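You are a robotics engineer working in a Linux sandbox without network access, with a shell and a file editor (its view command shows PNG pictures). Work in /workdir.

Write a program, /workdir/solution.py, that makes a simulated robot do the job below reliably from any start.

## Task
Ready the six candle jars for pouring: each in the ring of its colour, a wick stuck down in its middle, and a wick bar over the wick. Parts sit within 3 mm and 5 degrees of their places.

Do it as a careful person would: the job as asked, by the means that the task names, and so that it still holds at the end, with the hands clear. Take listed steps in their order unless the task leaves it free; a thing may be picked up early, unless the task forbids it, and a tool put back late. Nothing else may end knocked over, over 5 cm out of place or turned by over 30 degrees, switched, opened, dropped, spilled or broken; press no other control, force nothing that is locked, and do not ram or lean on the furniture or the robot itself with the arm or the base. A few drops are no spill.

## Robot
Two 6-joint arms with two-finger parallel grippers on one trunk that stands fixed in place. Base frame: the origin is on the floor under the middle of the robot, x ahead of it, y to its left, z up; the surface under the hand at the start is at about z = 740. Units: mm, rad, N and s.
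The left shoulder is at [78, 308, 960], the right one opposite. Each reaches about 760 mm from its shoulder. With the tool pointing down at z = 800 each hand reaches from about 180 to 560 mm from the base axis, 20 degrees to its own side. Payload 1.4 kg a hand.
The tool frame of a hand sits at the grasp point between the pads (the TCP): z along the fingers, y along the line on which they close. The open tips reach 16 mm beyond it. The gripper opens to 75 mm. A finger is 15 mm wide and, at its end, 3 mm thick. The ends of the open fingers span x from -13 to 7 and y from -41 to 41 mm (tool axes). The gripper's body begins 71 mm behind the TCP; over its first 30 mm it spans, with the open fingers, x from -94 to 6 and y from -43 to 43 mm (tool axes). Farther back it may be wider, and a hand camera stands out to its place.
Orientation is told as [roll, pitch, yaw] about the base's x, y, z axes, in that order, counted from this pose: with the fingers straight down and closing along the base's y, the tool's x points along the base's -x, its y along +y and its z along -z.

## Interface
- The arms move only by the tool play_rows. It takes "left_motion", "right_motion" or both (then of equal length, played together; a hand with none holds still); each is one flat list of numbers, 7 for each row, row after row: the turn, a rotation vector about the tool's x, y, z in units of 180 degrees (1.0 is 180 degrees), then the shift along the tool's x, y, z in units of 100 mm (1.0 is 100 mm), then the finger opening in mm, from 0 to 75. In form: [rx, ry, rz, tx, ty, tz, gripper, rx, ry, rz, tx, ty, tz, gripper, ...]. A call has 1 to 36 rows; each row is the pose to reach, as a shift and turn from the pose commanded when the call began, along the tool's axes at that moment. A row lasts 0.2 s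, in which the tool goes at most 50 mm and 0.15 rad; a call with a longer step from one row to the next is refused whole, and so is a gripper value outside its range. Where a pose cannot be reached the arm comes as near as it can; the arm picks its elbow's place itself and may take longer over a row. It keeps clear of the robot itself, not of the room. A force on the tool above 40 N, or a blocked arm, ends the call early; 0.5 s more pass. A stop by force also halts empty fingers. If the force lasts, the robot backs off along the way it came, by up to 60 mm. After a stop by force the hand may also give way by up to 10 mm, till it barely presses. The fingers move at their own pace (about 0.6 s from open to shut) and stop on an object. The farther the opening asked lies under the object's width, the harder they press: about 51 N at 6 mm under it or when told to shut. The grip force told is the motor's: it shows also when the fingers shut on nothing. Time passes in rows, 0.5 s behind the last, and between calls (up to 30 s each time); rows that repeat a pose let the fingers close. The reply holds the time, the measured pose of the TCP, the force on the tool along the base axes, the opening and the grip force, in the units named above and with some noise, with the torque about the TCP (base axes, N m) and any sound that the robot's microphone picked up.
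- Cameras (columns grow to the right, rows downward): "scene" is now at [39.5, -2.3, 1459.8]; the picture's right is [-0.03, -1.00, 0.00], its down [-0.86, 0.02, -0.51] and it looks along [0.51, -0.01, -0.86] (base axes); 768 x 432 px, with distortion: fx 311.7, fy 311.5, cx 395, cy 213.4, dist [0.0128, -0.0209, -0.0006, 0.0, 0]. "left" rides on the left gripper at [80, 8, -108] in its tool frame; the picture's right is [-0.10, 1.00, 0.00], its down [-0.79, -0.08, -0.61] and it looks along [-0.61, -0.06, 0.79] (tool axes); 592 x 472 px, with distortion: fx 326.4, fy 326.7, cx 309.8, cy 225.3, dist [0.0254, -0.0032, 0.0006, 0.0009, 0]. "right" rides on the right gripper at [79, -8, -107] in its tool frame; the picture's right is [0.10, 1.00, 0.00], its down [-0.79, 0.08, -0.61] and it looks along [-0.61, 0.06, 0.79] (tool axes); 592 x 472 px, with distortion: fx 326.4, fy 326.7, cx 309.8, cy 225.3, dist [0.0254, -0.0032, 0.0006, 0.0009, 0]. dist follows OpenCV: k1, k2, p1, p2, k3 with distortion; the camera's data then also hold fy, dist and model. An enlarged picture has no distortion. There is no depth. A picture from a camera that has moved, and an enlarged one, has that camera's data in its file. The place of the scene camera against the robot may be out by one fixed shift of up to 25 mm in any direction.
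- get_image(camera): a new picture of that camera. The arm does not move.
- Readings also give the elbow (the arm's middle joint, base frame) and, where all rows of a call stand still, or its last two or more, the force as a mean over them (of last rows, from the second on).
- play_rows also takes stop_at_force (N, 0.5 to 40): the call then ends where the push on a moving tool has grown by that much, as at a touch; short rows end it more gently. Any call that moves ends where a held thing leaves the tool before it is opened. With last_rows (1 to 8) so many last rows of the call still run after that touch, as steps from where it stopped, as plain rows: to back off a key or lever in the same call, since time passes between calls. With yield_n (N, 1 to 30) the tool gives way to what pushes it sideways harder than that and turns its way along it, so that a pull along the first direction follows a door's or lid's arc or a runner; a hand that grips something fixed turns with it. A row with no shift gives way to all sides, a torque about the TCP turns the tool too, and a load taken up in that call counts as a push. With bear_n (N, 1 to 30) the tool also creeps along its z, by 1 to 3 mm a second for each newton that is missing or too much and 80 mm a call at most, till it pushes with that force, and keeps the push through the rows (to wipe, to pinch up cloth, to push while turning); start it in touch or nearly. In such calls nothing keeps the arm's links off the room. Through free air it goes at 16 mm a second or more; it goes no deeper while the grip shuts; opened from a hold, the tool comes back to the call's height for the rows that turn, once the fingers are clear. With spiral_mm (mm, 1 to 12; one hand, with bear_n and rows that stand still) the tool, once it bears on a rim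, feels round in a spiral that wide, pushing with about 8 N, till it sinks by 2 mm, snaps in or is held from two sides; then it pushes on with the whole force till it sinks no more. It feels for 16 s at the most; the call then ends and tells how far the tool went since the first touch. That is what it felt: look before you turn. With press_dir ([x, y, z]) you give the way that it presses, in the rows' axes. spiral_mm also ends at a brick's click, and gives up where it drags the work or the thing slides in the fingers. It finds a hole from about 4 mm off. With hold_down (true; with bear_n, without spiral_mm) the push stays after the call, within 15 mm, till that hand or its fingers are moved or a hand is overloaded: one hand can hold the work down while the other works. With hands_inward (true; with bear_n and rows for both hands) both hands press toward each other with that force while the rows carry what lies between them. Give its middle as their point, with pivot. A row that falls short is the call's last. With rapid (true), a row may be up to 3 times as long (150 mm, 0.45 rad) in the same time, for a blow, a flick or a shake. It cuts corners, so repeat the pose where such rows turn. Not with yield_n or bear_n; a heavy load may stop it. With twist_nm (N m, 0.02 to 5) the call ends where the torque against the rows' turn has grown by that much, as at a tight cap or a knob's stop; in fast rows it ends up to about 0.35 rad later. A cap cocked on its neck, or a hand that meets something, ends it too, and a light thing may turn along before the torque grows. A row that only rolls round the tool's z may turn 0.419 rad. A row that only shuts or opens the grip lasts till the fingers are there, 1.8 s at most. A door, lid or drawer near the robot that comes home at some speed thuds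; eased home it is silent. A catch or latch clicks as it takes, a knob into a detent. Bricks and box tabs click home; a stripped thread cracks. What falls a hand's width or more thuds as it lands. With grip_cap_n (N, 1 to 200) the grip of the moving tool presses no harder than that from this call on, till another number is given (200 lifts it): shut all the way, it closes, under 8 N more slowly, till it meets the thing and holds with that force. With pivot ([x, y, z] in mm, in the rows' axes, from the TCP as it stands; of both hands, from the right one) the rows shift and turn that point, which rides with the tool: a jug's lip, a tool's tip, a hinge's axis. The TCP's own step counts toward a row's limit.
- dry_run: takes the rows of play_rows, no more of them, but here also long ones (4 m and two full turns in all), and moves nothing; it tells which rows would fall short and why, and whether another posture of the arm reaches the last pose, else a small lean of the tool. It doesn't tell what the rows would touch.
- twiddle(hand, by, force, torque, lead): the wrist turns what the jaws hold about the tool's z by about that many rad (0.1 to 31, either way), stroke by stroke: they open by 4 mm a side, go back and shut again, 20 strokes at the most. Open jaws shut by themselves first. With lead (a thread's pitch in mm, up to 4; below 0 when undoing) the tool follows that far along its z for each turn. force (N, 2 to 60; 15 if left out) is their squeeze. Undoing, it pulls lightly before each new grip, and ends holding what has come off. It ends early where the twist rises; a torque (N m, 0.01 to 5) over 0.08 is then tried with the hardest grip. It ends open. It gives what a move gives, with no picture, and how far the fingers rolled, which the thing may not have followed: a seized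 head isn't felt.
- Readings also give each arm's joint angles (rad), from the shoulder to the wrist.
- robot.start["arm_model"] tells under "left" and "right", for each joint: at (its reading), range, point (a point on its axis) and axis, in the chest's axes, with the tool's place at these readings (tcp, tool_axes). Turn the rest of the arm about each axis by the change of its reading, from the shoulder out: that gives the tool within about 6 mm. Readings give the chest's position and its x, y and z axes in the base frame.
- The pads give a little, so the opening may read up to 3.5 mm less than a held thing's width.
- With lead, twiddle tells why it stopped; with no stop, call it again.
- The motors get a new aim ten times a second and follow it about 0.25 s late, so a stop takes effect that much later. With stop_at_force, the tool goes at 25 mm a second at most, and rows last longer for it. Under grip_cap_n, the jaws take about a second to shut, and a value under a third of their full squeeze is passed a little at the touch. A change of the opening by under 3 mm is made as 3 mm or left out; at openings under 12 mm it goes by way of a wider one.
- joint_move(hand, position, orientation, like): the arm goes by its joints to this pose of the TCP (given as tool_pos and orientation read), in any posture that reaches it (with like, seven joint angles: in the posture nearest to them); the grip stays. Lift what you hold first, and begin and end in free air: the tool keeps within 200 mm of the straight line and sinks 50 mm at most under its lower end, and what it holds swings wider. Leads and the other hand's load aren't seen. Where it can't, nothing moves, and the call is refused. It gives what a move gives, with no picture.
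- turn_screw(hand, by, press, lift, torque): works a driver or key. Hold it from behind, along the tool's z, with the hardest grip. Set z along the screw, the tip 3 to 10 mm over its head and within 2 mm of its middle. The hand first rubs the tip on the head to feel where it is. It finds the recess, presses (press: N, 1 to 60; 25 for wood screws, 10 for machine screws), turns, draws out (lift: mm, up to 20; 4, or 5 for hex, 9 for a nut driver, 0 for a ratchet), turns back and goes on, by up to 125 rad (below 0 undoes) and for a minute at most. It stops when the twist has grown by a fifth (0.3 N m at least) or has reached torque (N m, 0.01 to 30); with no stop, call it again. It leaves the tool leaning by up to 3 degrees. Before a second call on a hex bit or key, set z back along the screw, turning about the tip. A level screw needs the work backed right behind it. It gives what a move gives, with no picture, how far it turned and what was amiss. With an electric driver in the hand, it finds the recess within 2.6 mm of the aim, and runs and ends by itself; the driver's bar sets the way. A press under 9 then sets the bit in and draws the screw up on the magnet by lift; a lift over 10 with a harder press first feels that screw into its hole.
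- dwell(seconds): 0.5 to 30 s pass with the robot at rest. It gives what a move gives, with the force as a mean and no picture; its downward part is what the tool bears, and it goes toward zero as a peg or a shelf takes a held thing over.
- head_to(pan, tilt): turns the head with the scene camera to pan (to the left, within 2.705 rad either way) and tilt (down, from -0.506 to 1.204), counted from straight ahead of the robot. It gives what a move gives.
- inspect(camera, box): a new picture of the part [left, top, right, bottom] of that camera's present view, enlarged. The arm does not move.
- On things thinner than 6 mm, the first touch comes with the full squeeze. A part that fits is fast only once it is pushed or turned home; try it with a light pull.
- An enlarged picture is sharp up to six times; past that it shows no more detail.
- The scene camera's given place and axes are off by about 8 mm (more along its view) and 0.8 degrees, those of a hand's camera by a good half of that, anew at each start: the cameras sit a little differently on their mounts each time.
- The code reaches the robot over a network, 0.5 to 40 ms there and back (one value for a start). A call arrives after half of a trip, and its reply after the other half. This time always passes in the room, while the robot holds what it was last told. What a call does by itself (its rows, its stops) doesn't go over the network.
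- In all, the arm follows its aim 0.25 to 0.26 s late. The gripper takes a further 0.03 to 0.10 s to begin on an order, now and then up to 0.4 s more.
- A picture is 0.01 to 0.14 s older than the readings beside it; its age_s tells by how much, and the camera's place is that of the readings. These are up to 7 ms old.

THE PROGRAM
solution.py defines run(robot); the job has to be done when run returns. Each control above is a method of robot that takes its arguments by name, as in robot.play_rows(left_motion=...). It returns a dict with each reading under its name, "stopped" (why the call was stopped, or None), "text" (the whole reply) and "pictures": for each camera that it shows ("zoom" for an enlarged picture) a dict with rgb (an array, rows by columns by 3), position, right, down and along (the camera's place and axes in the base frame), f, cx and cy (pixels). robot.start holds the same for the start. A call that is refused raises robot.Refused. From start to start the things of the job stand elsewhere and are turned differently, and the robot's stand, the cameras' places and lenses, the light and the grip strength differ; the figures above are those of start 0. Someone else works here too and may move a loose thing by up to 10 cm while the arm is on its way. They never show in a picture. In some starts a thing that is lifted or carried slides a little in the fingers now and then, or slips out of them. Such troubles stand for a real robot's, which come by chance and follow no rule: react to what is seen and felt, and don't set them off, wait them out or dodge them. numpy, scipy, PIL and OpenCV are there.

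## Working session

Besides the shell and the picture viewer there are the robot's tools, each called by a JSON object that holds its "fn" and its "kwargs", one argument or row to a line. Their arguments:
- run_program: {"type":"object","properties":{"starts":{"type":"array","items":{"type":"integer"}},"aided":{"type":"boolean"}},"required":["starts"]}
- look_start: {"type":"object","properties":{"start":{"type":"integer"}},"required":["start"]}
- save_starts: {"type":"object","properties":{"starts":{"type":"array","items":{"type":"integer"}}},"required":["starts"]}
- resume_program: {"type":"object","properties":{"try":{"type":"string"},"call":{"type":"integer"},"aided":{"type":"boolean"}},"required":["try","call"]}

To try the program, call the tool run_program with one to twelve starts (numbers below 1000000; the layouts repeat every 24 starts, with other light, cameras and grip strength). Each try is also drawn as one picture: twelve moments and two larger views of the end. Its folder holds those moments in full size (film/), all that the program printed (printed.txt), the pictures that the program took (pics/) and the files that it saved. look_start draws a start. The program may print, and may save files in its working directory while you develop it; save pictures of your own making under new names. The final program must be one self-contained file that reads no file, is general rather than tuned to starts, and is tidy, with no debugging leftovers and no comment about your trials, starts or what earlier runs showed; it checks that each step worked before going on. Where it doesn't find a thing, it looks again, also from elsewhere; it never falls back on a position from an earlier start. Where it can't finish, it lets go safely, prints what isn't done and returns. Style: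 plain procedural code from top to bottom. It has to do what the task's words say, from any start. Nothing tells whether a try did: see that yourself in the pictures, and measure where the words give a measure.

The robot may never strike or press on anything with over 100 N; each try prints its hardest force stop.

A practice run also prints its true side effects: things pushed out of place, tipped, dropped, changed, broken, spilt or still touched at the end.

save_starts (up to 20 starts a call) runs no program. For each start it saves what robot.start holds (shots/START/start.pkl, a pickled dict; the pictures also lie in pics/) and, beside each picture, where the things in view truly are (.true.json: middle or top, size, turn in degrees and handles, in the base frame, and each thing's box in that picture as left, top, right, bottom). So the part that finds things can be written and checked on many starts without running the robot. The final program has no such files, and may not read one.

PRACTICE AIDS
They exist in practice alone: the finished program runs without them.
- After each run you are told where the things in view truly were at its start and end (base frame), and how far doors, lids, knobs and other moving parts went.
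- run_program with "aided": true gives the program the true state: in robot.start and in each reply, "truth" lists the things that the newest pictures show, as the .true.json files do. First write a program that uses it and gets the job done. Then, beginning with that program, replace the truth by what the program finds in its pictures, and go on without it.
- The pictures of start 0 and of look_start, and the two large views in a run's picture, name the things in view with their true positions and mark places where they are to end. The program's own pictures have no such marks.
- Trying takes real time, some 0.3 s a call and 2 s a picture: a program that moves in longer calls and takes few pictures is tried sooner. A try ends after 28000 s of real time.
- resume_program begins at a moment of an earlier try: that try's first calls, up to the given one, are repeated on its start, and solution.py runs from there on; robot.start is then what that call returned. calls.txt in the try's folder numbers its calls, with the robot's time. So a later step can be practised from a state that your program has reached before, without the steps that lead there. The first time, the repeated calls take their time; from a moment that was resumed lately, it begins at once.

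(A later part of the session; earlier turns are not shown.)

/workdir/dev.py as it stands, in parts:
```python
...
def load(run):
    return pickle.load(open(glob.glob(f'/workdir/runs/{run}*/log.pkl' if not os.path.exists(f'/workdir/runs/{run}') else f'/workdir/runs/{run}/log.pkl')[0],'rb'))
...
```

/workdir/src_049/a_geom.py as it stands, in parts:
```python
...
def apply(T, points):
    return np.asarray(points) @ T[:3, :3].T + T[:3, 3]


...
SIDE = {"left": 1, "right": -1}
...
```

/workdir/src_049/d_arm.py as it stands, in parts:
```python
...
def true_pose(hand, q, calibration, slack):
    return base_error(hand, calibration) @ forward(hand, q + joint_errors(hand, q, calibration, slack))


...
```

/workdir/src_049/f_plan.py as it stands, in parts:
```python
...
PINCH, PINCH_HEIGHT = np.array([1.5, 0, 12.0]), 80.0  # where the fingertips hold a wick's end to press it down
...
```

```bash
cd /workdir; cat devtools.py devrun.py build.py; cat dev.py; cat summ.py; cat t80.py
```

```text
def brief(x):
    if isinstance(x, np.ndarray) and x.shape == (4, 4): return '%s/%.1f/%.1f' % (x[:3, 3].round(1), heading(x[:3, 0]) / DEG, lean(x) / DEG)
    if isinstance(x, (float, np.floating)): return '%.2f' % x
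    return str(x)
VIEWS = []
def pack(picture):
    p = dict(picture); p['rgb'] = cv2.imencode('.jpg', np.asarray(p['rgb']), [cv2.IMWRITE_JPEG_QUALITY, 96, cv2.IMWRITE_JPEG_SAMPLING_FACTOR, cv2.IMWRITE_JPEG_SAMPLING_FACTOR_444])[1]
    return p
def log_view(view, entry):
    view.number = len(VIEWS); VIEWS.append(0); LOG.append(entry)
NOTES_FILE = 'notes.txt'
def note(what, view, *values):
    number = getattr(view, 'number', None)
    LOG.append(('note', what, number, values))
    now = next((e[2] for e in reversed(LOG) if e[0] == 'play'), 0)
    print('%6.1f' % now, what, '#%d' % number if number is not None else '', *map(brief, values), file=open(NOTES_FILE, 'a'))
def save_log():
    pickle.dump(LOG, open('log.pkl', 'wb'))
SCENES = []
plain_run = run
def final_truth(robot, scene):
    found = {}
    for ring in RINGS[[0, 2, 3, 5]]:
        pixels = project(scene.overview, apply(scene.board, block((40, 40), 0, 85) + ring))
        box = [int(v) for v in (*pixels.min(0), *pixels.max(0))]
        for t in robot.inspect(camera="scene", box=box).get("truth") or []:
            found[t["name"], tuple(t["centre"])] = t
    return list(found.values())
def run(robot):
    cv2.setNumThreads(1)
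    try:
        plain_run(robot)
    except Exception:
        import traceback; print(traceback.format_exc()[-700:])
    try:
        LOG.append(("start truth", robot.start.get("truth")))
        if robot.start.get("truth"):
            LOG.append(("end truth", final_truth(robot, SCENES[0])))
    finally:
        save_log()
import sys,glob,re
src=''.join(open(f).read() for f in sorted(glob.glob('/workdir/src/[a-z]_*.py')))
extra=sys.argv[1] if len(sys.argv)>1 else None
if extra=='final':
    src=''.join(l for l in src.splitlines(True) if not l.rstrip().endswith('# DEV')).rstrip()+'\n'
else:
    src+='\nLOG=[]\nimport pickle,time\nnp.set_printoptions(precision=2,suppress=True,linewidth=190)\n'+open('/workdir/devtools.py').read()+open('/workdir/'+(extra or 'devrun.py')).read()
open('/workdir/solution.py','w').write(src); compile(src,'solution.py','exec'); print(len(src.splitlines()),'lines')
import glob,json,pickle,time,sys,os
def source(): return ''.join(open(f).read() for f in sorted(glob.glob('/workdir/src/[a-z]_*.py')))
exec(compile(source(),'sol','exec'))
np.set_printoptions(precision=2,suppress=True,linewidth=190)
def loadpic(path):
    p=json.load(open(path+'.json')); p['rgb']=cv2.imread(path+'.png')[:,:,::-1].copy(); return p
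def draw(view,items,scale=2,crop=None,raw=None):
    im=(view.rgb if raw is None else raw).clip(0,255).astype(np.uint8)[:,:,::-1].copy()
    im[view.masked>0]=im[view.masked>0]//2+np.uint8([60,0,0])
    im=cv2.resize(im,None,fx=scale,fy=scale,interpolation=cv2.INTER_CUBIC); allp=[]
    for it in items:
        kind,T=it[:2]; hid=view.masked if len(it)<3 or it[2] is None else view.masked|it[2]
        l,t=visible_outline(view,kind,T,hid)
        if not len(l): continue
        px,n=image_outline(view,apply(T,l),t@T[:3,:3].T); o=edge_offsets(view,px,n,1.5); allp.append(px)
        for p,k in zip((px+.5)*scale-.5,o): cv2.circle(im,tuple(int(v*16) for v in p),20,(0,255,0) if abs(k)<1 else (0,0,255),-1,cv2.LINE_AA,4)
    if crop and allp:
        a=np.vstack(allp); lo=np.maximum(0,(a.min(0)-crop)*scale).astype(int); hi=((a.max(0)+crop)*scale).astype(int); im=im[lo[1]:hi[1],lo[0]:hi[0]]
    return im
def sheet(ims,out,cols,w,h=None):
    h=h or int(w*.8); cells=[]
    for im in ims:
        lab=None
        if isinstance(im,tuple): im,lab=im
        s=min(w/im.shape[1],h/im.shape[0]); m=cv2.resize(im,None,fx=s,fy=s,interpolation=cv2.INTER_AREA)[:h,:w]
        c=np.zeros((h,w,3),np.uint8); c[:m.shape[0],:m.shape[1]]=m
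        if lab: cv2.putText(c,lab,(3,14),0,.5,(0,0,0),3); cv2.putText(c,lab,(3,14),0,.5,(0,255,255),1)
        cells.append(c)
    while len(cells)%cols: cells.append(np.zeros((h,w,3),np.uint8))
    cv2.imwrite(out,np.vstack([np.hstack(cells[i:i+cols]) for i in range(0,len(cells),cols)]))
LOG=[]
def truth(start):
    T={}
    for k in (start%24,start%24+24):
        for f in glob.glob(f'/workdir/shots/{k}/pics/*.true.json'):
            for t in json.load(open(f))['things']: T[(t['name'],tuple(t['centre']))]=t
    return list(T.values())

exec(open('/workdir/devtools.py').read())
NOTES_FILE='/dev/null'
def load(run):
    return pickle.load(open(glob.glob(f'/workdir/runs/{run}*/log.pkl' if not os.path.exists(f'/workdir/runs/{run}') else f'/workdir/runs/{run}/log.pkl')[0],'rb'))
def unpack(p):
    return dict(p,rgb=cv2.imdecode(p['rgb'],1))
def views_of(L): return [e for e in L if e[0] in ('look','scene')]
def get_view(e):
    if e[0]=='scene':
        p=unpack(e[1]); v=make_view(p); v.camera=e[2]
    else:
        p=unpack(e[2]); v=make_view(p); v.camera,v.tool=e[4],e[5]; v.masked=cover(v,[apply(v.tool,x) for x in hand_pieces(e[1],e[6])[:3]])
    v.raw=p['rgb']; return v
def pictures(L,ids,crop=None,scale=2,marks=True):
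    V=views_of(L); ims=[]
    for i in ids:
        v=get_view(V[i]); items=[(e[3][0],e[3][2]) for e in L if e[0]=='note' and e[2]==i and len(e[3])>2 and np.shape(e[3][2])==(4,4) and isinstance(e[3][0],str)]
        if not marks: v.masked[:]=0; items=[]
        im=draw(v,items,scale,crop,raw=v.raw); ims.append((im[::-1,::-1] if V[i][0]=='look' else im,str(i)))
    return ims
def show(run,ids,cols=3,w=520,h=None,crop=None,out='v/a.png',**k):
    sheet(pictures(load(run),ids,crop,**k),out,cols,w,h)

def things_at(L,t):
    now=0; best=None
    for e in L:
        if e[0]=='play': now=e[2]
        if e[0]=='things' and now<=t+0.5: best=e
    return pickle.loads(best[1])
def scene_at(L,t):
    th,board,cards,poster,cals=things_at(L,t)
    arms=[SimpleNamespace(hand=h,calibration=c,slack=0.0,q=None,grip=75.0,hold=None) for h,c in zip(SIDE,cals)]
    for a in arms: a.q=parked(a)
    return SimpleNamespace(things=th,board=board,cards=cards,poster=poster,arms=arms,setbacks=[],misses=[],tries=Counter())
def list_things(L,t,kind=None):
    for x in things_at(L,t)[0]:
        if kind in (None,x.kind): print(x.kind,brief(x.pose),x.ring,x.good,'m%.1f s%.2f'%(x.merit,getattr(x,'support',0)))
def truth_track(L,name,near,r=150):
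    now=0; last=None
    for e in L:
        if e[0]=='play': now=e[2]
        if e[0]=='look' and e[7]:
            for t in e[7]:
                if name in t['name'] and t.get('tilt',0)>3: print(now,t['centre'],t['tilt'])
def first_scene(k):
    s=scene_at([('things',pickle.load(open('/workdir/firsts.pkl','rb'))[k])],1e9); s.poster=[list(s.poster[0])]; s.poster[0][0]=s.board[0,3]+305; s.poster[0][4]=220; return s
def fill(s,kinds=KINDS[:2]):
    s.things=[t for t in s.things if t.kind not in kinds]
    for kind in kinds:
        for r in range(6):
            t=make_thing(kind,seat(s,kind,r),r); t.good=True; s.things.append(t)
import sys,pickle,glob,numpy as np
DEG=np.pi/180
def summary(run,lo=0,hi=1e9,bad=False):
    L=pickle.load(open(f'/workdir/runs/{run}/log.pkl','rb')); t=0; out=[]; cur=None; nv=0; last=None
    for e in L:
        if e[0]=='play': t=e[2]
        if e[0] in('look','scene'):
            nv+=1
            if e[0]=='look' and cur is not None: cur[2].append(nv-1)
        if e[0]!='note': continue
        w,v=e[1],e[3]
        if w=='SURVEY': sv=''.join(map(str,v[0])); cur=None
        elif w=='MOVE':
            tl=lambda T: '%d'%round(180-np.arccos(np.clip(T[2,2],-1,1))/DEG) if T is not None else '-'
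            cur=[t,'%s %s(%d,%d)>%s %s c%d t%s'%(sv,v[0],v[1][0,3],v[1][1,3],v[2] if v[2] is not None else '(%d,%d)'%tuple(v[6][:2,3]) if v[6] is not None else 'pinch',v[3][0],v[4],tl(v[6] if v[6] is not None else v[5])),[],'']; out.append(cur)
        elif w=='DOUBT': cur=[t,'%s doubt %s %s'%(sv,v[0],v[1]),[],'']; out.append(cur)
        elif w=='PRESSED':
            if cur is None or not cur[1].startswith('press %d'%v[0]): cur=[t,'press %d t%d b%d'%(v[0],v[9],v[10]),[],'']; out.append(cur)
            cur[3]+=' (%.0fN d%.2f p%.0f)'%(v[3],np.linalg.norm(v[4][:2]),v[-1])
        elif w=='SEARCH':
            if not out or not out[-1][1].startswith('search'): out.append([t,'search '+v[0],[],''])
            out[-1][2].append(e[2])
        elif w=='CHECK' and cur: cur[3]+=' %s%.2f'%('' if v[0] in cur[1] else v[0],v[2])
        elif w=='SETBACK' and out: out[-1][3]+=' !'+v[0][:48]
    print('==',run)
    for t,a,vs,r in out:
        if lo<=t<=hi: print('%4d'%t,a,'#%d-%d'%(vs[0],vs[-1]) if vs else '',r)
if __name__=='__main__': summary(sys.argv[1],*map(float,sys.argv[2:]))
from dev import *
np.set_printoptions(precision=1,suppress=True,linewidth=220,sign=' ',floatmode='fixed')
def trace(run,t0,t1,point=PINCH):
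    L=load(run); t=0; cals=None
    for e in L:
        if e[0]=='things': cals=dict(zip(SIDE,pickle.loads(e[1])[4]))
    for e in L:
        if e[0]=='play':
            t=e[2]
            if t0<=t<=t1:
                c=cals[e[1]]; print('%.1f'%t,e[1][0],'at',apply(true_pose(e[1],e[4],c,0),point),'cmd',apply(true_pose(e[1],e[3],c,0),point),'lead',((e[3]-e[4])*1e3).round().astype(int),'F',e[5],'w',e[6],(e[7] or '')[:60])
        elif e[0]=='note' and t0<=t<=t1 and e[1] not in('seat','measure','held','board','perch'): print('    ',e[1],e[2],*[brief(x) for x in e[3]][:6])
if __name__=='__main__': trace(sys.argv[1],float(sys.argv[2]),float(sys.argv[3]))
```

```bash
cd /workdir; ls runs | sed 's/_start.*//' | sort | uniq -c | tail -30 | tr '\n' ';'; echo; ls -la exp2[0-6]*.py t6[0-9].py | awk '{print $6,$7,$8,$9}' | tr '\n' ';'; echo; cat exp22.py; for r in 043 044 045 046 047; do for d in runs/${r}_*; do echo -n "$d: "; head -c 200 $d/printed.txt | tr '\n' '|'; echo; done; done
```

```text
     12 022;      1 023;      1 024;      1 025;      4 026;      1 027;      1 028;      1 029;      1 030;      1 031;      1 032;      1 033;      1 034;      1 035;      1 036;      1 037;      1 038;      1 039;      1 040;     12 041;      1 042;      1 043;      1 044;     12 045;      1 046;      1 047;     12 048;     12 049;      1 050;     10 051;
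Dec 27 06:01 exp20.py;Dec 27 06:39 exp21.py;Dec 27 06:58 exp22.py;Dec 27 06:58 exp22a.py;Dec 27 07:16 exp23.py;Dec 27 08:46 exp24.py;Dec 27 10:19 exp25.py;Dec 27 10:40 exp26.py;Dec 27 10:10 t60.py;Dec 27 08:11 t61.py;Dec 27 08:32 t62.py;Dec 27 08:37 t63.py;Dec 27 08:37 t64.py;Dec 27 08:39 t65.py;Dec 27 08:40 t66.py;Dec 27 08:40 t67.py;Dec 27 08:42 t68.py;Dec 27 08:45 t69.py;
def peek(scene, near):
    pixels = project(scene.overview, block((45, 45), -20, 100) + near)
    box = [int(v) for v in (*pixels.min(0), *pixels.max(0))]
    tr = scene.robot.inspect(camera="scene", box=box).get("truth") or []
    d = {t['name'][-4:].strip(): t for t in tr if np.linalg.norm(np.array(t['centre'][:2]) - near[:2]) < 45 and t['centre'][2] > 775}
    return np.subtract(d['wick']['centre'], d['jar']['centre'])*[1,1,0] if 'jar' in d and 'wick' in d else None
VARIANTS=[((8,3.5),80,1)]*3+[((8,3.5),80,0),((5,),80,1),((5,),80,1),((8,0.5),80,1),((3,),80,1),((2,),80,1),((8,3.5),68,1)]
def parkall(scene):
    for arm in scene.arms: park(scene, arm)
def seat_one(scene,kind,ring):
    for _ in range(4):
        if is_done(scene,kind,ring): return
        parkall(scene)
        if not seated(scene,kind,ring): survey(scene)
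        things = [t for t in of_kind(scene, kind) if not t.good]
        if seated(scene,kind,ring): things=[seated(scene,kind,ring)]
        make_move(scene, move_to(scene, kind, ring, things, [ways_to_take(scene, t) for t in things]))
def tilt_test(scene,ring):
    parkall(scene); jar, wick = seated(scene, 'jar', ring), seated(scene, 'wick', ring); at = jar.pose[:3, 3].copy(); before=peek(scene,at); old=jar.pose.copy()
    scene.things = [t for t in scene.things if t is not wick]
    for k in range(4):
        scene.tries['jar',ring]=0
        stance = cheapest(all_stances(scene, 'jar', jar.pose, 'place', jar).values()); stance.opening = OPEN; arm = stance.arm
        take(scene, jar, stance); rise(arm, 60)
        if k==0:
            slide(arm, shifted(tool_pose(arm), 60 * EZ + 60 * unit((shoulder(arm.hand) - at) * [1, 1, 0])))
            q = arm.q.copy(); q2 = q.copy(); q2[4] = 1.2 * (1 if q[4] <= 0 else -1)
            follow(arm, [[q2]], 0.6); follow(arm, [[q]], 0.6)
        place(scene, jar, stance, ring, False)
        if jar.good: break
    parkall(scene); after=peek(scene,at); scene.things.append(wick)
    wick.pose=pose(jar.pose[:3,3]+JAR_FLOOR*EZ+after); wick.looks=0
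    stuck=np.linalg.norm(after)<5.5; wick.good=bool(np.linalg.norm(after)<2.3)
    note('RESULT',None,stuck,before,after); return stuck
def run(robot):
    global PRESS,PRESS_TRIES,PINCH_HEIGHT
    cv2.setNumThreads(1); PRESS_TRIES=1
    scene = SimpleNamespace(robot=robot, arms=[make_arm(robot, hand) for hand in SIDE], things=[], cards=[], setbacks=[], misses=[], tries=Counter())
    set_up(scene); rng=np.random.default_rng(int(abs(robot.start["left_tool_pos"][0]) * 10)); ring=[0,1,2,3,5,0,2,4][rng.integers(8)]; out=''
    try:
        seat_one(scene,'jar',ring)
        for k in rng.permutation(len(VARIANTS)):
            PRESS,PINCH_HEIGHT,loose=VARIANTS[k]; scene.setbacks=[]; wick=seated(scene,'wick',ring)
            if wick and loose: wick.good=False
            loose=not (wick and wick.good and wick.stuck)
            scene.tries['wick',ring]=0
            seat_one(scene,'wick',ring); wick=seated(scene,'wick',ring); note('TRIAL',None,ring,PRESS,PINCH_HEIGHT,loose)
            try: press_wick(scene,wick)
            except Trouble as t: note('SETBACK',None,str(t))
            wick.stuck=tilt_test(scene,ring); out+='S' if wick.stuck else 'f'
    except Exception as e:
        import traceback; print(traceback.format_exc()[-300:])
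    print(ring,out); save_log()
runs/043_start8: 4 [ 0  2 20] t0/0 z782|6 [ 0  2 20] t1/0 z782|8 [-2  3 20] t3/0 z782|9 [-3  4 21] t5/0 z782|nudged [(' jar', [475.0, 90.0, 782.0], 0), ('wick', [475.0, 92.0, 802.0], 0)] -> after tilt [(' jar', [426.0
runs/044_start8: 0 [ 0  2 20] t0/0 z782 [-1.8 -1.6 -2. ]; 1 [ 0  2 20] t0/0 z782 [-1.8 -1.5 -2.1]; 2 [ 0  2 20] t0/0 z782 [-3.3 -0.9 -2.6]; 3 [ 0  2 20] t0/0 z782 [-3.3 -0.9 -2.6]; 4 [ 0  2 20] t0/0 z782 [-3.5 -0.9 -2
runs/045_start0: 
runs/045_start1: 
runs/045_start10: 
runs/045_start11: 
runs/045_start12: 
runs/045_start17: Setback: the jar is not where it was.|
runs/045_start19: 
runs/045_start2: 
runs/045_start22: Setback: the jar is not where it was.|Setback: stopped in row 9 (right hand): the arm was blocked; the commanded pose is now the measured one.|
runs/045_start23: 
runs/045_start3: 
runs/045_start5: 
runs/046_start8: start 1.5 [-2.8 -2.9  0.7] 32.54728076359238|cap 2 width 2.6 [ 2.6  2.3 -0.5] (['1.6'], ["right joints allow a turn about the tool's z of: [1.92, -2.094]"])|   2.5 [-1.9 -1.8 -1.5] [1.2 1.2 1.6] 2.6 [
runs/047_start3: Setback: the wick is not seen at its ring.|0 ff|
```

```bash
cd /workdir; cat > t81.py <<'E'
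from dev import *
np.set_printoptions(precision=1,suppress=True,linewidth=220,sign=' ',floatmode='fixed')
for f in sorted(glob.glob('runs/051_start*/log.pkl')):
    L=pickle.load(open(f,'rb')); plays=[]; out=[]
    cals=[dict(zip(SIDE,pickle.loads(e[1])[4])) for e in L if e[0]=='things'][-1]
    for i,e in enumerate(L):
        if e[0]=='note' and e[1]=='STANCE': print(f[9:17],'ring,tilt,bend',np.array(e[3]))
        if e[0]=='note' and e[1]=='STAND':
            P=[]
            for g in L[i:]:
                if g[0]=='play':
                    if g[6]<10 : break
                    P.append(g)
                if g[0]=='look': break
            if len(P)<2: continue
            pre=[g for g in L[:i] if g[0]=='play'][-1]
            P=[pre]+P
            z=[apply(true_pose(g[1],g[4],cals[g[1]],0),PINCH)[2]-838 for g in P[-3:]]
            out.append('(%.0f %.0f %.0f|%d,%d)'%(*z,(P[-2][3]-P[-2][4])[1]*1e3,(P[-1][3]-P[-1][4])[1]*1e3))
    print('   ',' '.join(out))
E
python3 t81.py
```

```text
start0/l ring,tilt,bend [  2.0  25.0  57.8]
    (12 3 3|19,1) (6 3 3|14,-2) (7 3 4|12,-4) (10 5 4|16,-7) (10 5 6|16,-4) (8 7 8|18,-5) (12 6 6|18,-5) (11 5 6|15,-3) (10 7 7|18,-6) (14 5 5|15,-3) (13 3 5|14,-2) (10 5 5|17,-2)
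start1/l ring,tilt,bend [  0.0  25.0  46.4]
    (11 -1 0|12,3) (4 0 1|15,0) (7 5 5|16,-3) (11 7 3|19,-5) (12 -1 0|13,-5) (6 4 11|15,-9) (10 5 7|13,-7) (12 7 7|21,-3) (14 2 2|11,-2) (1 1 1|-8,-7)
start10/ ring,tilt,bend [  4.0  25.0  74.2]
    (11 2 2|18,-1) (9 2 3|15,0) (11 -0 -0|12,-1) (10 1 1|13,-1) (10 1 1|12,-1) (11 2 1|13,-4) (10 1 1|12,-3) (12 3 3|16,-2) (10 2 2|16,-3) (8 2 3|14,-4) (11 4 4|15,-4)
start19/ ring,tilt,bend [  0.0  25.0  45.9]
    (11 -2 -1|14,2) (6 4 4|20,0) (10 7 8|19,-2) (8 6 7|19,-2) (9 7 6|20,-3) (10 6 6|19,-5) (7 5 8|12,-8) (13 5 2|12,-7) (7 4 6|11,-7) (16 9 9|18,-9)
start2/l ring,tilt,bend [  4.0  25.0  74.6]
    (9 0 0|13,-1) (8 2 2|13,-2) (8 3 3|12,-2) (10 4 4|15,-4) (9 4 4|15,-4) (11 1 1|11,-2) (9 3 3|14,-5) (12 3 4|13,-4) (11 5 5|17,-6) (11 2 2|8,-6) (11 5 5|16,-5)
start3/l ring,tilt,bend [  0.0  25.0  41.9]
    (12 -1 -1|12,0) (14 4 6|14,-2) (8 8 9|24,-1) (14 2 5|14,-1) (4 5 6|13,-2) (9 7 9|20,-4) (4 3 3|12,-2) (7 4 7|19,-4) (8 6 6|20,-4) (14 4 4|21,-5)
start4/l ring,tilt,bend [  0.0  40.0  46.3]
    (12 2 4|17,1) (4 2 3|14,-1) (8 7 8|19,-3) (6 2 4|13,-1) (11 8 8|24,0) (11 1 2|13,0) (8 5 5|14,-3) (8 4 5|14,-5) (12 5 5|13,-6)
start5/l ring,tilt,bend [  1.0  33.0  50.8]
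    (11 3 4|21,0) (6 4 4|17,-3) (9 3 4|13,-1) (9 5 6|19,-3) (13 2 3|15,-3) (10 6 4|19,-8) (11 1 1|12,-2) (11 7 7|20,-2) (10 7 7|21,-5) (7 4 5|12,-4)
start7/l ring,tilt,bend [  2.0  25.0  67.7]
    (13 -0 0|17,5) (10 2 3|10,0) (7 3 3|15,-3) (6 5 9|11,-5) (9 5 7|15,-5) (12 6 7|18,-5) (13 3 4|13,-5) (9 7 8|18,-4) (9 6 7|16,-5) (15 6 7|20,-5) (12 4 5|14,-4)
start8/l ring,tilt,bend [  4.0  25.0  72.0]
    (10 -3 -2|8,1) (11 0 0|13,0) (9 -3 -2|8,-1) (9 0 0|12,-1) (10 -1 -1|8,-2) (8 2 2|11,-3) (11 2 2|14,-6) (11 2 2|13,-5) (8 3 3|12,-5) (9 2 2|8,-7) (12 1 2|9,-4)
```

```bash
cd /workdir; cat state.py; cat exp25.py; cat exp24.py; ls runs/050*; head -3 runs/050*/calls.txt; tail -2 runs/050*/calls.txt; cat acc.py; cat t60.py; cat t75.py
```

```text
"""python3 state.py RUN TIME exp.py -> solution.py that resumes with the scene as it was known at that time"""
from dev import *
import base64,subprocess
run,t,exp=sys.argv[1],float(sys.argv[2]),sys.argv[3]
L=load(run); th,board,cards,poster,cals=things_at(L,t); V=views_of(L)
S=[e for e in V if e[0]=='scene']; v=get_view(S[-1]); err=inv(v.given)@v.camera
ov=get_view(S[0]); ov.camera=ov.given@err; close=get_view(S[1]); close.camera=close.given@err
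sc=SimpleNamespace(board=board); sc.grey=np.median(colours_at(ov,apply(board,grid((-280,-400),(200,400),10.0,TABLE-BOARD_TOP))),axis=0)
band=circle((RING_OUTER+POCKET_RADIUS)/2,0,24); tints=np.array([tint_at(sc,close,apply(board,band+r)) for r in RINGS])
blob=base64.b64encode(pickle.dumps(({e[1]:e[3] for e in L if e[0]=="play" and e[2]<=t+.01},[vars(x) for x in th],board,cards,poster,cals,err,sc.grey,tints))).decode()
open('_resume.py','w').write('''
def resumed(robot):
    import base64; cv2.setNumThreads(1)
    cmds,th,board,cards,poster,cals,err,grey,tints=pickle.loads(base64.b64decode(%r))
    scene=make_scene(robot) if 'make_scene' in globals() else SimpleNamespace(robot=robot, arms=[make_arm(robot, hand) for hand in SIDE], setbacks=[], misses=[], tries=Counter())
    vars(scene).update(things=[SimpleNamespace(**{**vars(make_thing(x['kind'],x['pose'])),**x}) for x in th],board=board,cards=cards,poster=poster,camera_error=err,grey=grey,ring_tints=tints)
    for a,c in zip(scene.arms,cals): a.calibration=c; a.grip=a.width if a.width>5 else 0.0; a.bias=USUAL_BIAS.copy(); a.command=cmds[a.hand]
    scene.overview=scene_view(scene,robot.get_image(camera="scene")["pictures"]["scene"])
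    return scene
'''%blob+open(exp).read())
subprocess.run(['python3','build.py','_resume.py'])
def parkall(scene):
    for arm in scene.arms: park(scene, arm)
def seat_one(scene,kind,ring):
    for _ in range(4):
        if is_done(scene,kind,ring): return
        parkall(scene)
        if not seated(scene,kind,ring): survey(scene)
        things = [t for t in of_kind(scene, kind) if not t.good]
        if seated(scene,kind,ring): things=[seated(scene,kind,ring)]
        make_move(scene, move_to(scene, kind, ring, things, [ways_to_take(scene, t) for t in things]))
def seen_truth(scene, ring):
    e=[e for e in LOG if e[0]=='look'][-1]; at=seat(scene,'jar',ring)[:2,3]
    d={t['name'][-4:].strip():t for t in e[7] or [] if np.linalg.norm(t['centre'][:2]-at)<45 and t['centre'][2]>775}
    return np.r_[d['jar']['centre'][2]-782 if 'jar' in d else np.nan, np.subtract(d['wick']['centre'],d['jar']['centre'])-[0,0,20] if len(d)>1 else [np.nan]*3, d['wick']['tilt'] if 'wick' in d else np.nan]
def probe(scene,arm,ring,stance):
    view=look(arm); T=seated(scene,'jar',ring).pose
    jar=see_seated(scene,view,'jar',ring,shifted(T,2*EZ),{'jar':((2,2,3),(0.3,0.3,0))})
    if jar is None: raise Trouble('no jar')
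    return (apply(view.tool,PINCH)-apply(jar,PINCH_HEIGHT*EZ+JAR_FLOOR*EZ))@rz(heading(-stance.tool[:3,0]))
def lifted(arm,q0,height,load):
    q=q0.copy(); q[1]+=height/point_rates(arm,PINCH)[2,1]; arm.load=load
    follow(arm,[[q]],0.25,False); arm.load=0.0
def trial(scene,wick,stance,F,again):
    arm, pinch_point, ring = stance.arm, PINCH + [0, stance.arm.aside, 0], wick.ring
    slide(arm, shifted(stance.tool, 6 * EZ))
    seen = see_wick(scene, look(arm), ring)
    tr=seen_truth(scene,ring)
    goal = apply(seen.goal, PINCH_HEIGHT * EZ)+np.nan_to_num(tr[1:4])*[1,1,0]
    goal += (apply((seen.shown+seen.goal)/2, PINCH_HEIGHT * EZ)-goal)@stance.tool[:3,1]*stance.tool[:3,1]
    aim(arm, pinch_point, goal, 0.45, 0.2 * DEG)
    sink(arm, pinch_point, goal[2]); play(arm, [arm.q + arm.bias] * 2)
    set_grip(arm, 0); check_grip(arm, "wick")
    z0=tool_pose(arm)[2,3]
    for k in range(again):
        start = probe(scene,arm,ring,stance); q0=arm.q.copy()
        bear_down(arm, PINCH - PINCH_HEIGHT * tool_pose(arm)[2, :3], F)
        d1,felt,q1 = probe(scene,arm,ring,stance)-start, arm.force[2], arm.q.copy()
        lifted(arm,q0,4.0,0.5)
        d2=probe(scene,arm,ring,stance)-start; tr=seen_truth(scene,ring); up=tool_pose(arm)[2,3]-z0
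        note('PULL',None,k,F,felt,d1,d2,up,tr,(q1-q0)*1e3,(arm.q-q0)*1e3)
        print(k,'F%.0f/%.0f'%(F,felt),d1.round(1),d2.round(1),'up %.1f'%up,tr)
        if tr[0]>=2: break
        sink(arm,TCP,z0); play(arm, [arm.q + arm.bias] * 2)
    if tr[0]>=2:
        sink(arm,TCP,z0-0.5); q=arm.q.copy()
        for turn in (0.022,0.0): follow(arm,[[q+[0,0,0,0,turn,0]]],0.3,False)
        lifted(arm,arm.q,4.0,0.5); probe(scene,arm,ring,stance); print('   control',seen_truth(scene,ring)); sink(arm,TCP,z0)
    set_grip(arm,stance.opening)
def run(robot):
    cv2.setNumThreads(1)
    scene = SimpleNamespace(robot=robot, arms=[make_arm(robot, hand) for hand in SIDE], things=[], cards=[], setbacks=[], misses=[], tries=Counter())
    set_up(scene); ring=2
    try:
        seat_one(scene,'jar',ring); seat_one(scene,'wick',ring); wick=seated(scene,'wick',ring); parkall(scene)
        stance=press_stance(scene,wick); arm=stance.arm; arm.grip=stance.opening
        travel(scene, arm, nearest_joints(arm, shifted(stance.tool, stance.lift * EZ)))
        for F in (8,8,5,8,11,5,8):
            try: trial(scene,wick,stance,F,2)
            except Trouble as t: print(t); set_grip(arm,stance.opening)
    except Exception as e:
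        import traceback; print(traceback.format_exc()[-400:])
    save_log()
plain_run = run
def final_truth(robot, scene):
    found = {}
    for ring in RINGS[[0, 2, 3, 5]]:
        pixels = project(scene.overview, apply(scene.board, block((40, 40), 0, 85) + ring))
        box = [int(v) for v in (*pixels.min(0), *pixels.max(0))]
        for t in robot.inspect(camera="scene", box=box).get("truth") or []:
            found[t["name"], tuple(t["centre"])] = t
    return list(found.values())
def run(robot):
    cv2.setNumThreads(1)
    try:
        plain_run(robot)
    except Exception:
        import traceback; print(traceback.format_exc()[-700:])
    try:
        LOG.append(("start truth", robot.start.get("truth")))
        if robot.start.get("truth"):
            LOG.append(("end truth", final_truth(robot, SCENES[0])))
    finally:
        save_log()
plain_round = one_round
def one_round(scene):
    if scene.tries["drops"] >= 2:
        return plain_round(scene)
    scene.tries["drops"] += 1
    rng = np.random.default_rng(int(abs(scene.board[1, 3]) * 100) + scene.tries["drops"])
    for arm in scene.arms: park(scene, arm)
    survey(scene)
    jars = [t for t in of_kind(scene, "jar") if not is_lying(t.pose) and 300 < t.pose[0, 3] < 690 and t.pose[1, 3] > scene.board[1, 3] + 200]
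    jars.sort(key=lambda t: -plan_distances(obstacles(scene, t), t.pose[None, :3, 3]).min())
    if not jars: return True
    jar = jars[0]; stance = cheapest(ways_to_take(scene, jar).values()); arm = stance.arm
    take(scene, jar, stance); rise(arm, 30)
    for _ in range(50):
        a = rng.uniform(0, 2 * np.pi)
        T = nudged(tool_pose(arm), np.r_[0, 0, 0, 58 * DEG * np.array([np.cos(a), np.sin(a), 0])])
        if stance_cost(arm, T, 40, (75.0,), obstacles(scene, jar)) < 30: break
    else: T = tool_pose(arm)
    slide(arm, T); let_go(arm, 75, 45.0)
    note("DROPPED", None, jar.pose, a / DEG)
    scene.tries["setback", "jar"] += 1
    return True
calls.txt
film
film.png
log.pkl
notes.txt
pics
printed.txt
solution.py
1 0.8 s joint_move
2 3.3 s play_rows
3 4.0 s joint_move
370 401.4 s play_rows
371 402.5 s play_rows
from dev import *
NAME={'candle jar':'jar','tabbed wick':'wick','wick bar':'bar'}
def final(L):
    E=[e for e in L if e[0]=='end truth']
    if not E: return None
    board=things_at(L,1e9)[1]; R=apply(board,RINGS); T=E[0][1]; out={}
    J=np.array([t['centre'][:2] for t in T if t['name']=='candle jar' and t['centre'][2]==782 or t['centre'][2]==783])
    best=min(((np.sum(np.minimum(4,np.linalg.norm(J[:,None]-(R[:,:2]+j-r),axis=2).min(1))),tuple(j-r)) for j in J for r in R[:,:2] if np.linalg.norm(j-r)<45))
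    off=np.array(best[1]); D=J[:,None]-(R[:,:2]+off); near=np.linalg.norm(D,axis=2)<5
    C=(J[np.where(near)[0]]-(RINGS[np.where(near)[1],:2])).mean(0); R=RINGS[:,:2]+C
    for t in T:
        d=np.array(t['centre'][:2])-R; k=np.argmin(np.linalg.norm(d,axis=1))
        if np.linalg.norm(d[k])<15: out[NAME[t['name']],k]=np.r_[d[k],t['centre'][2]-{'jar':782,'wick':802,'bar':815}[NAME[t['name']]],wrap((t['yaw']-90)*DEG,np.pi)/DEG*(t['name']=='wick bar'),t['tilt']]
    return out
def measures(L):
    V=views_of(L); M={}
    for e in L:
        if e[0]=='note' and e[1]=='MOVE' and e[3][2] is not None: M[e[3][0],e[3][2]]=dict(hand=[],scene=[],late=[])
        if e[0]=='note' and e[1]=='measure' and (e[3][0],e[3][1]) in M:
            k,r=e[3][:2]; m=M[k,r]; src='scene' if V[e[2]][0]=='scene' else 'hand'
            if src=='scene' and k=='wick' and ('bar',r) in M: src='late'
            m[src].append(np.r_[e[3][3],e[3][4],e[3][5]])
    return M
if __name__=='__main__':
    rows={}
    for run in sorted(x.split('/')[1] for a in sys.argv[1:] for x in glob.glob('runs/%s_*/log.pkl'%a)):
        L=load(run); F=final(L); M=measures(L)
        if not F: continue
        s=''
        for k in KINDS:
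            v=[(r,F[k,r]) for r in range(6) if (k,r) in F]
            rel=[np.linalg.norm(f[:2]-F['jar',r][:2]) for r,f in v if ('jar',r) in F]
            if v: s+=' %s n%d abs%.1f rel%.1f z%d turn%d tilt%d |'%(k,len(v),max(np.linalg.norm(f[:2]) for r,f in v),max(rel),max(abs(f[2]) for r,f in v),max(abs(f[3]) for r,f in v),max(f[4] for r,f in v))
            for r,f in v:
                rows.setdefault((k,'true'),[]).append(f[:2])
                for src in ('hand','scene','late'):
                    m=M.get((k,r),{}).get(src)
                    if m: rows.setdefault((k,src),[]).append((m[0] if src=='hand' else np.median(m,0))[:2]-f[:2])
        print(run,s)
    for k in sorted(rows):
        a=np.array(rows[k]); print(k,len(a),'mean',a.mean(0),'sd',a.std(0),'max',np.sort(np.linalg.norm(a,axis=1))[-3:])
from dev import *
from multiprocessing import Pool
def plan(k):
    s=first_scene(k); out=[]; t0=time.process_time()
    if DX is not None:
        tr=truth(k); off=np.median([min(((t.pose[:2,3]-x['centre'][:2]) for x in tr if 'tab' in x['name']),key=np.linalg.norm) for t in s.things if t.kind=='wick'],axis=0)
        for a in s.arms: a.calibration=USUAL_CALIBRATION.copy(); a.calibration[:2]=off+[DX,0]; a.calibration[8]=DX/4.2*DEG
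    if not FULL: fill(s)
    for n in range(40):
        m=(preparing_move(s) if open_rings(s,'jar') else None) or next(filter(None,(next_move(s,kk) for kk in KINDS)),None)
        if m is None: break
        t=m.thing; arm=m.pick.arm; arm.q=parked(arm); arm.grip=m.pick.opening
        tl=round(np.arccos(-m.pick.tool[2,2])/DEG); bend=elbow_bend(joints_for(arm,m.pick.tool))/DEG
        if m.place is None: out.append('TURN:%d/t%do%db%d'%(m.pick.cost,tl,m.pick.hold[2] if m.pick.hold else -1,bend)); t.pose=m.pick.part; s.setbacks.append(m.pick.tool); continue
        roll=lean(m.place.part)/DEG
        if m.ring is None: out.append('%s-%s:%d/t%do%db%d'%(t.kind[0],arm.hand[0],m.pick.cost,tl,m.pick.hold[2],bend))
        else: out.append('%s%s%s:%d+%d%s'%(t.kind[0],m.ring,arm.hand[0],m.pick.cost,m.place.cost,'r%d'%round(roll) if roll>1 else ''))
        if m.ring is None: t.pose=m.place.part
        else: t.pose,t.ring,t.good=seat(s,t.kind,m.ring),m.ring,True
    if BRIEF: return '%d:%d%s'%(k,sum(bool(t.good) for t in s.things),''.join(' [%s %s]'%(t.kind,t.pose[:2,3].round()) for t in s.things if not t.good and t.kind==next(kk for kk in KINDS if open_rings(s,kk))))+''.join(' %s%s'%(kk,open_rings(s,kk)) for kk in KINDS if open_rings(s,kk))
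    return '%d %.0fs %d %s'%(k,time.process_time()-t0,sum(bool(t.good) for t in s.things),' '.join(out))
FULL='full' in sys.argv; DX=next((float(a[3:]) for a in sys.argv if a.startswith('dx=')),None); BRIEF='brief' in sys.argv
ks=[int(a) for a in sys.argv[1:] if a.isdigit()] or range(24)
with Pool(2) as p:
    for line in p.imap(plan,ks): print(line)
from dev import *
from multiprocessing import Pool
def margins(k):
    out=[]; s=first_scene(k)
    tr=truth(k); off=np.median([min(((t.pose[:2,3]-x['centre'][:2]) for x in tr if 'wick' in x['name'] and 'tab' in x['name']),key=np.linalg.norm) for t in s.things if t.kind=='wick'],axis=0)
    for t in s.things:
        r=min(np.linalg.norm(t.pose[:2,3]-off-shoulder(a.hand)[:2]) for a in s.arms)
        if r<675: continue
        res=[]
        for dx in range(10,-51,-10):
            for a in s.arms: a.calibration=USUAL_CALIBRATION.copy(); a.calibration[:2]=off+[dx,0]; a.calibration[8]=dx/4.2*DEG
            c=least_cost(ways_to_take(s,t)); h=turn_handy(s,t) if t.kind=='bar' else None
            res.append(('%d'%c if c<np.inf else '-')+('/%s%d'%('T' if h.pick.opening else 'S',h.cost) if h else ''))
        out.append('%d %s r%d a%d: %s'%(k,t.kind,r,wrap(heading(t.pose[:3,0])-heading(t.pose[:3,3]-shoulder('right')),np.pi)/DEG if t.kind=='bar' else 0,' '.join(res)))
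    return out
with Pool(2) as p:
    for o in p.imap(margins,range(24)):
        for l in o: print(l)
```

```bash
cd /workdir; for d in runs/049_*; do echo "$d $(tail -1 $d/calls.txt | cut -c1-60)"; done; python3 summ.py 049_start7 | cut -c1-170
```

```text
runs/049_start0 1121 1585.1 s inspect
runs/049_start1 2184 2772.3 s inspect
runs/049_start13 1475 1832.5 s inspect
runs/049_start14 1387 2016.1 s inspect
runs/049_start16 1854 2310.1 s inspect
runs/049_start17 1171 1531.1 s inspect
runs/049_start18 1415 1755.6 s inspect
runs/049_start20 1574 2002.8 s inspect
runs/049_start22 1090 1363.0 s inspect
runs/049_start4 1496 1967.2 s inspect
runs/049_start7 1736 2182.8 s inspect
runs/049_start9 1289 1606.5 s inspect
== 049_start7
 145 666 jar(509,301)>(270,150) l c0 t39 #53-53 
 186 666 jar(661,153)>(461,81) l c42 t56 #57-57  !the jar is not where it was
 204 666 jar(569,-40)>(290,310) l c2 t39 #63-63  !the jar is not where it was
 229 666 jar(661,153)>(461,81) l c42 t51 #69-69  !the jar is not where it was
 253 666 jar(661,153)>(461,81) l c48 t56 #76-76 
 294 666 jar(482,118)>(310,-190) r c5 t39 #80-80 
 327 666 bar(652,-559)>pinch r c5 t40 #84-84 
 347 666 jar(358,220)>0 r c2 t33 #88-91  0.25
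 384 566 jar(470,187)>1 r c3 t40 #95-98  0.23
 421 466 jar(368,-93)>2 r c0 t15 #102-105  0.25
 456 366 jar(269,150)>3 r c1 t5 #109-112  0.22
 493 266 jar(745,326)>4 l c7 t51 #116-119  0.12
 530 166 jar(309,-189)>5 r c0 t5 #123-126  0.16
 565 066 wick(451,-398)>0 r c2 t33 #130-133  0.24
 601 056 wick(398,-426)>1 r c1 t25 #137-140  0.18
 634 046 wick(370,-374)>2 r c0 t15 #144-147  0.36
 677 036 wick(422,-345)>3 r c0 t15 #151-154  0.31
 718 026 wick(342,-321)>4 r c0 t5 #158-161  0.15
 754 016 wick(395,-293)>5 r c0 t5 #165-168  0.28
 815 press 0 t32 b54 #175-178  (11N d0.36 p12) wick0.24
 835 press 1 t25 b56 #179-188  (8N d1.00 p1) (10N d0.65 p9) (7N d0.37 p1) wick0.27
 876 press 2 t25 b66 #189-198  (9N d1.48 p10) (8N d1.04 p3) (8N d0.40 p6) wick0.40
 918 press 3 t25 b70 #199-202  (9N d0.09 p4) wick0.31
 937 press 4 t4 b53 #203-212  (8N d0.86 p4) (9N d0.40 p-0) (9N d0.28 p-1) wick0.12
 982 press 5 t4 b65 #213-222  (8N d1.24 p-3) (7N d0.44 p-1) (8N d0.96 p0) (10N d0.24 p-1) wick0.29
1026 006 bar(644,-413)>0 r c8 t40 #226-229  0.70
1069 005 bar(594,-26)>0 r c12 t40 #233-235  0.08
1100 005 bar(647,-336)>1 r c5 t25 #239-242  0.16
1146 004 bar(571,-544)>2 r c5 t25 #246-249  0.74
1193 003 bar(593,-212)>2 r c7 t15 #253-255  0.24
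1225 003 bar(650,-555)>3 r c9 t40 #259-262  0.12
1267 002 bar(679,-253)>4 r c19 t40 #266-266  !the bar is not where it was !stopped in row 12 (right hand): the force on the
1295 002 bar(679,-254)>4 r c21 t40 #273-276  1.39
1353 001 bar(500,-115)>4 r c3 t5 #280-282  0.18
1383 001 bar(739,-424)>(366,-72) r c25 t51 #286-286 
1424 001 bar(366,-70)>5 r c2 t5 #290-293  0.44
1485 press 0 t32 b54 #300-303  (9N d0.29 p4) wick0.48 bar0.18
1504 press 1 t25 b56 #304-319  (10N d0.41 p6) (8N d1.04 p2) (8N d0.81 p7) (7N d1.58 p6) (7N d0.74 p2) wick0.38 bar0.71
1572 press 2 t25 b66 #320-323  (10N d0.36 p-3) wick0.64 bar0.26
1593 press 3 t25 b70 #324-330  (8N d0.54 p2) (8N d0.05 p-2) wick0.43 bar0.26
1625 press 4 t4 b53 #331-340  (9N d0.51 p-0) (8N d0.71 p-0) (9N d0.39 p3) wick0.14 bar0.29
1671 press 5 t4 b66 #341-341  (8N d0.14 p-3) wick0.17 bar0.36
1677 000 doubt wick 1 #345-345  1.55
1693 000 bar(589,-118)>(366,-72) r c7 t15 #349-349 
1734 001 wick(587,-119)>1 r c2 t25 #353-356  0.17
1798 press 1 t25 b55 #363-373  (9N d1.43 p4) (9N d0.85 p-1) (8N d1.95 p3) (10N d1.64 p1) !the fingers do not hold the wick
1855 001 doubt wick 1 #377-377  0.07
1869 001 doubt wick 1 #381-381  0.37
1905 press 1 t25 b54 #388-388  (9N d0.25 p9) wick0.18
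1912 001 bar(369,-68)>1 r c6 t16 #392-395  0.29
1957 000 doubt wick 1 #399-399  0.36
2001 press 1 t25 b54 #406-418  (9N d0.42 p6) (9N d0.85 p5) (8N d0.71 p7) (9N d0.48 p4) (10N d1.28 p0) wick0.57 bar0.84
2056 000 bar(589,-119)>1 r c21 t33 #422-424  0.24
2116 press 1 t40 b81 #431-443  (10N d1.73 p4) (10N d0.45 p2) (9N d0.41 p0) (8N d0.84 p2) (9N d0.09 p3) wick0.48 bar0.43
2172 000 doubt wick 1 #447-447  0.76
```

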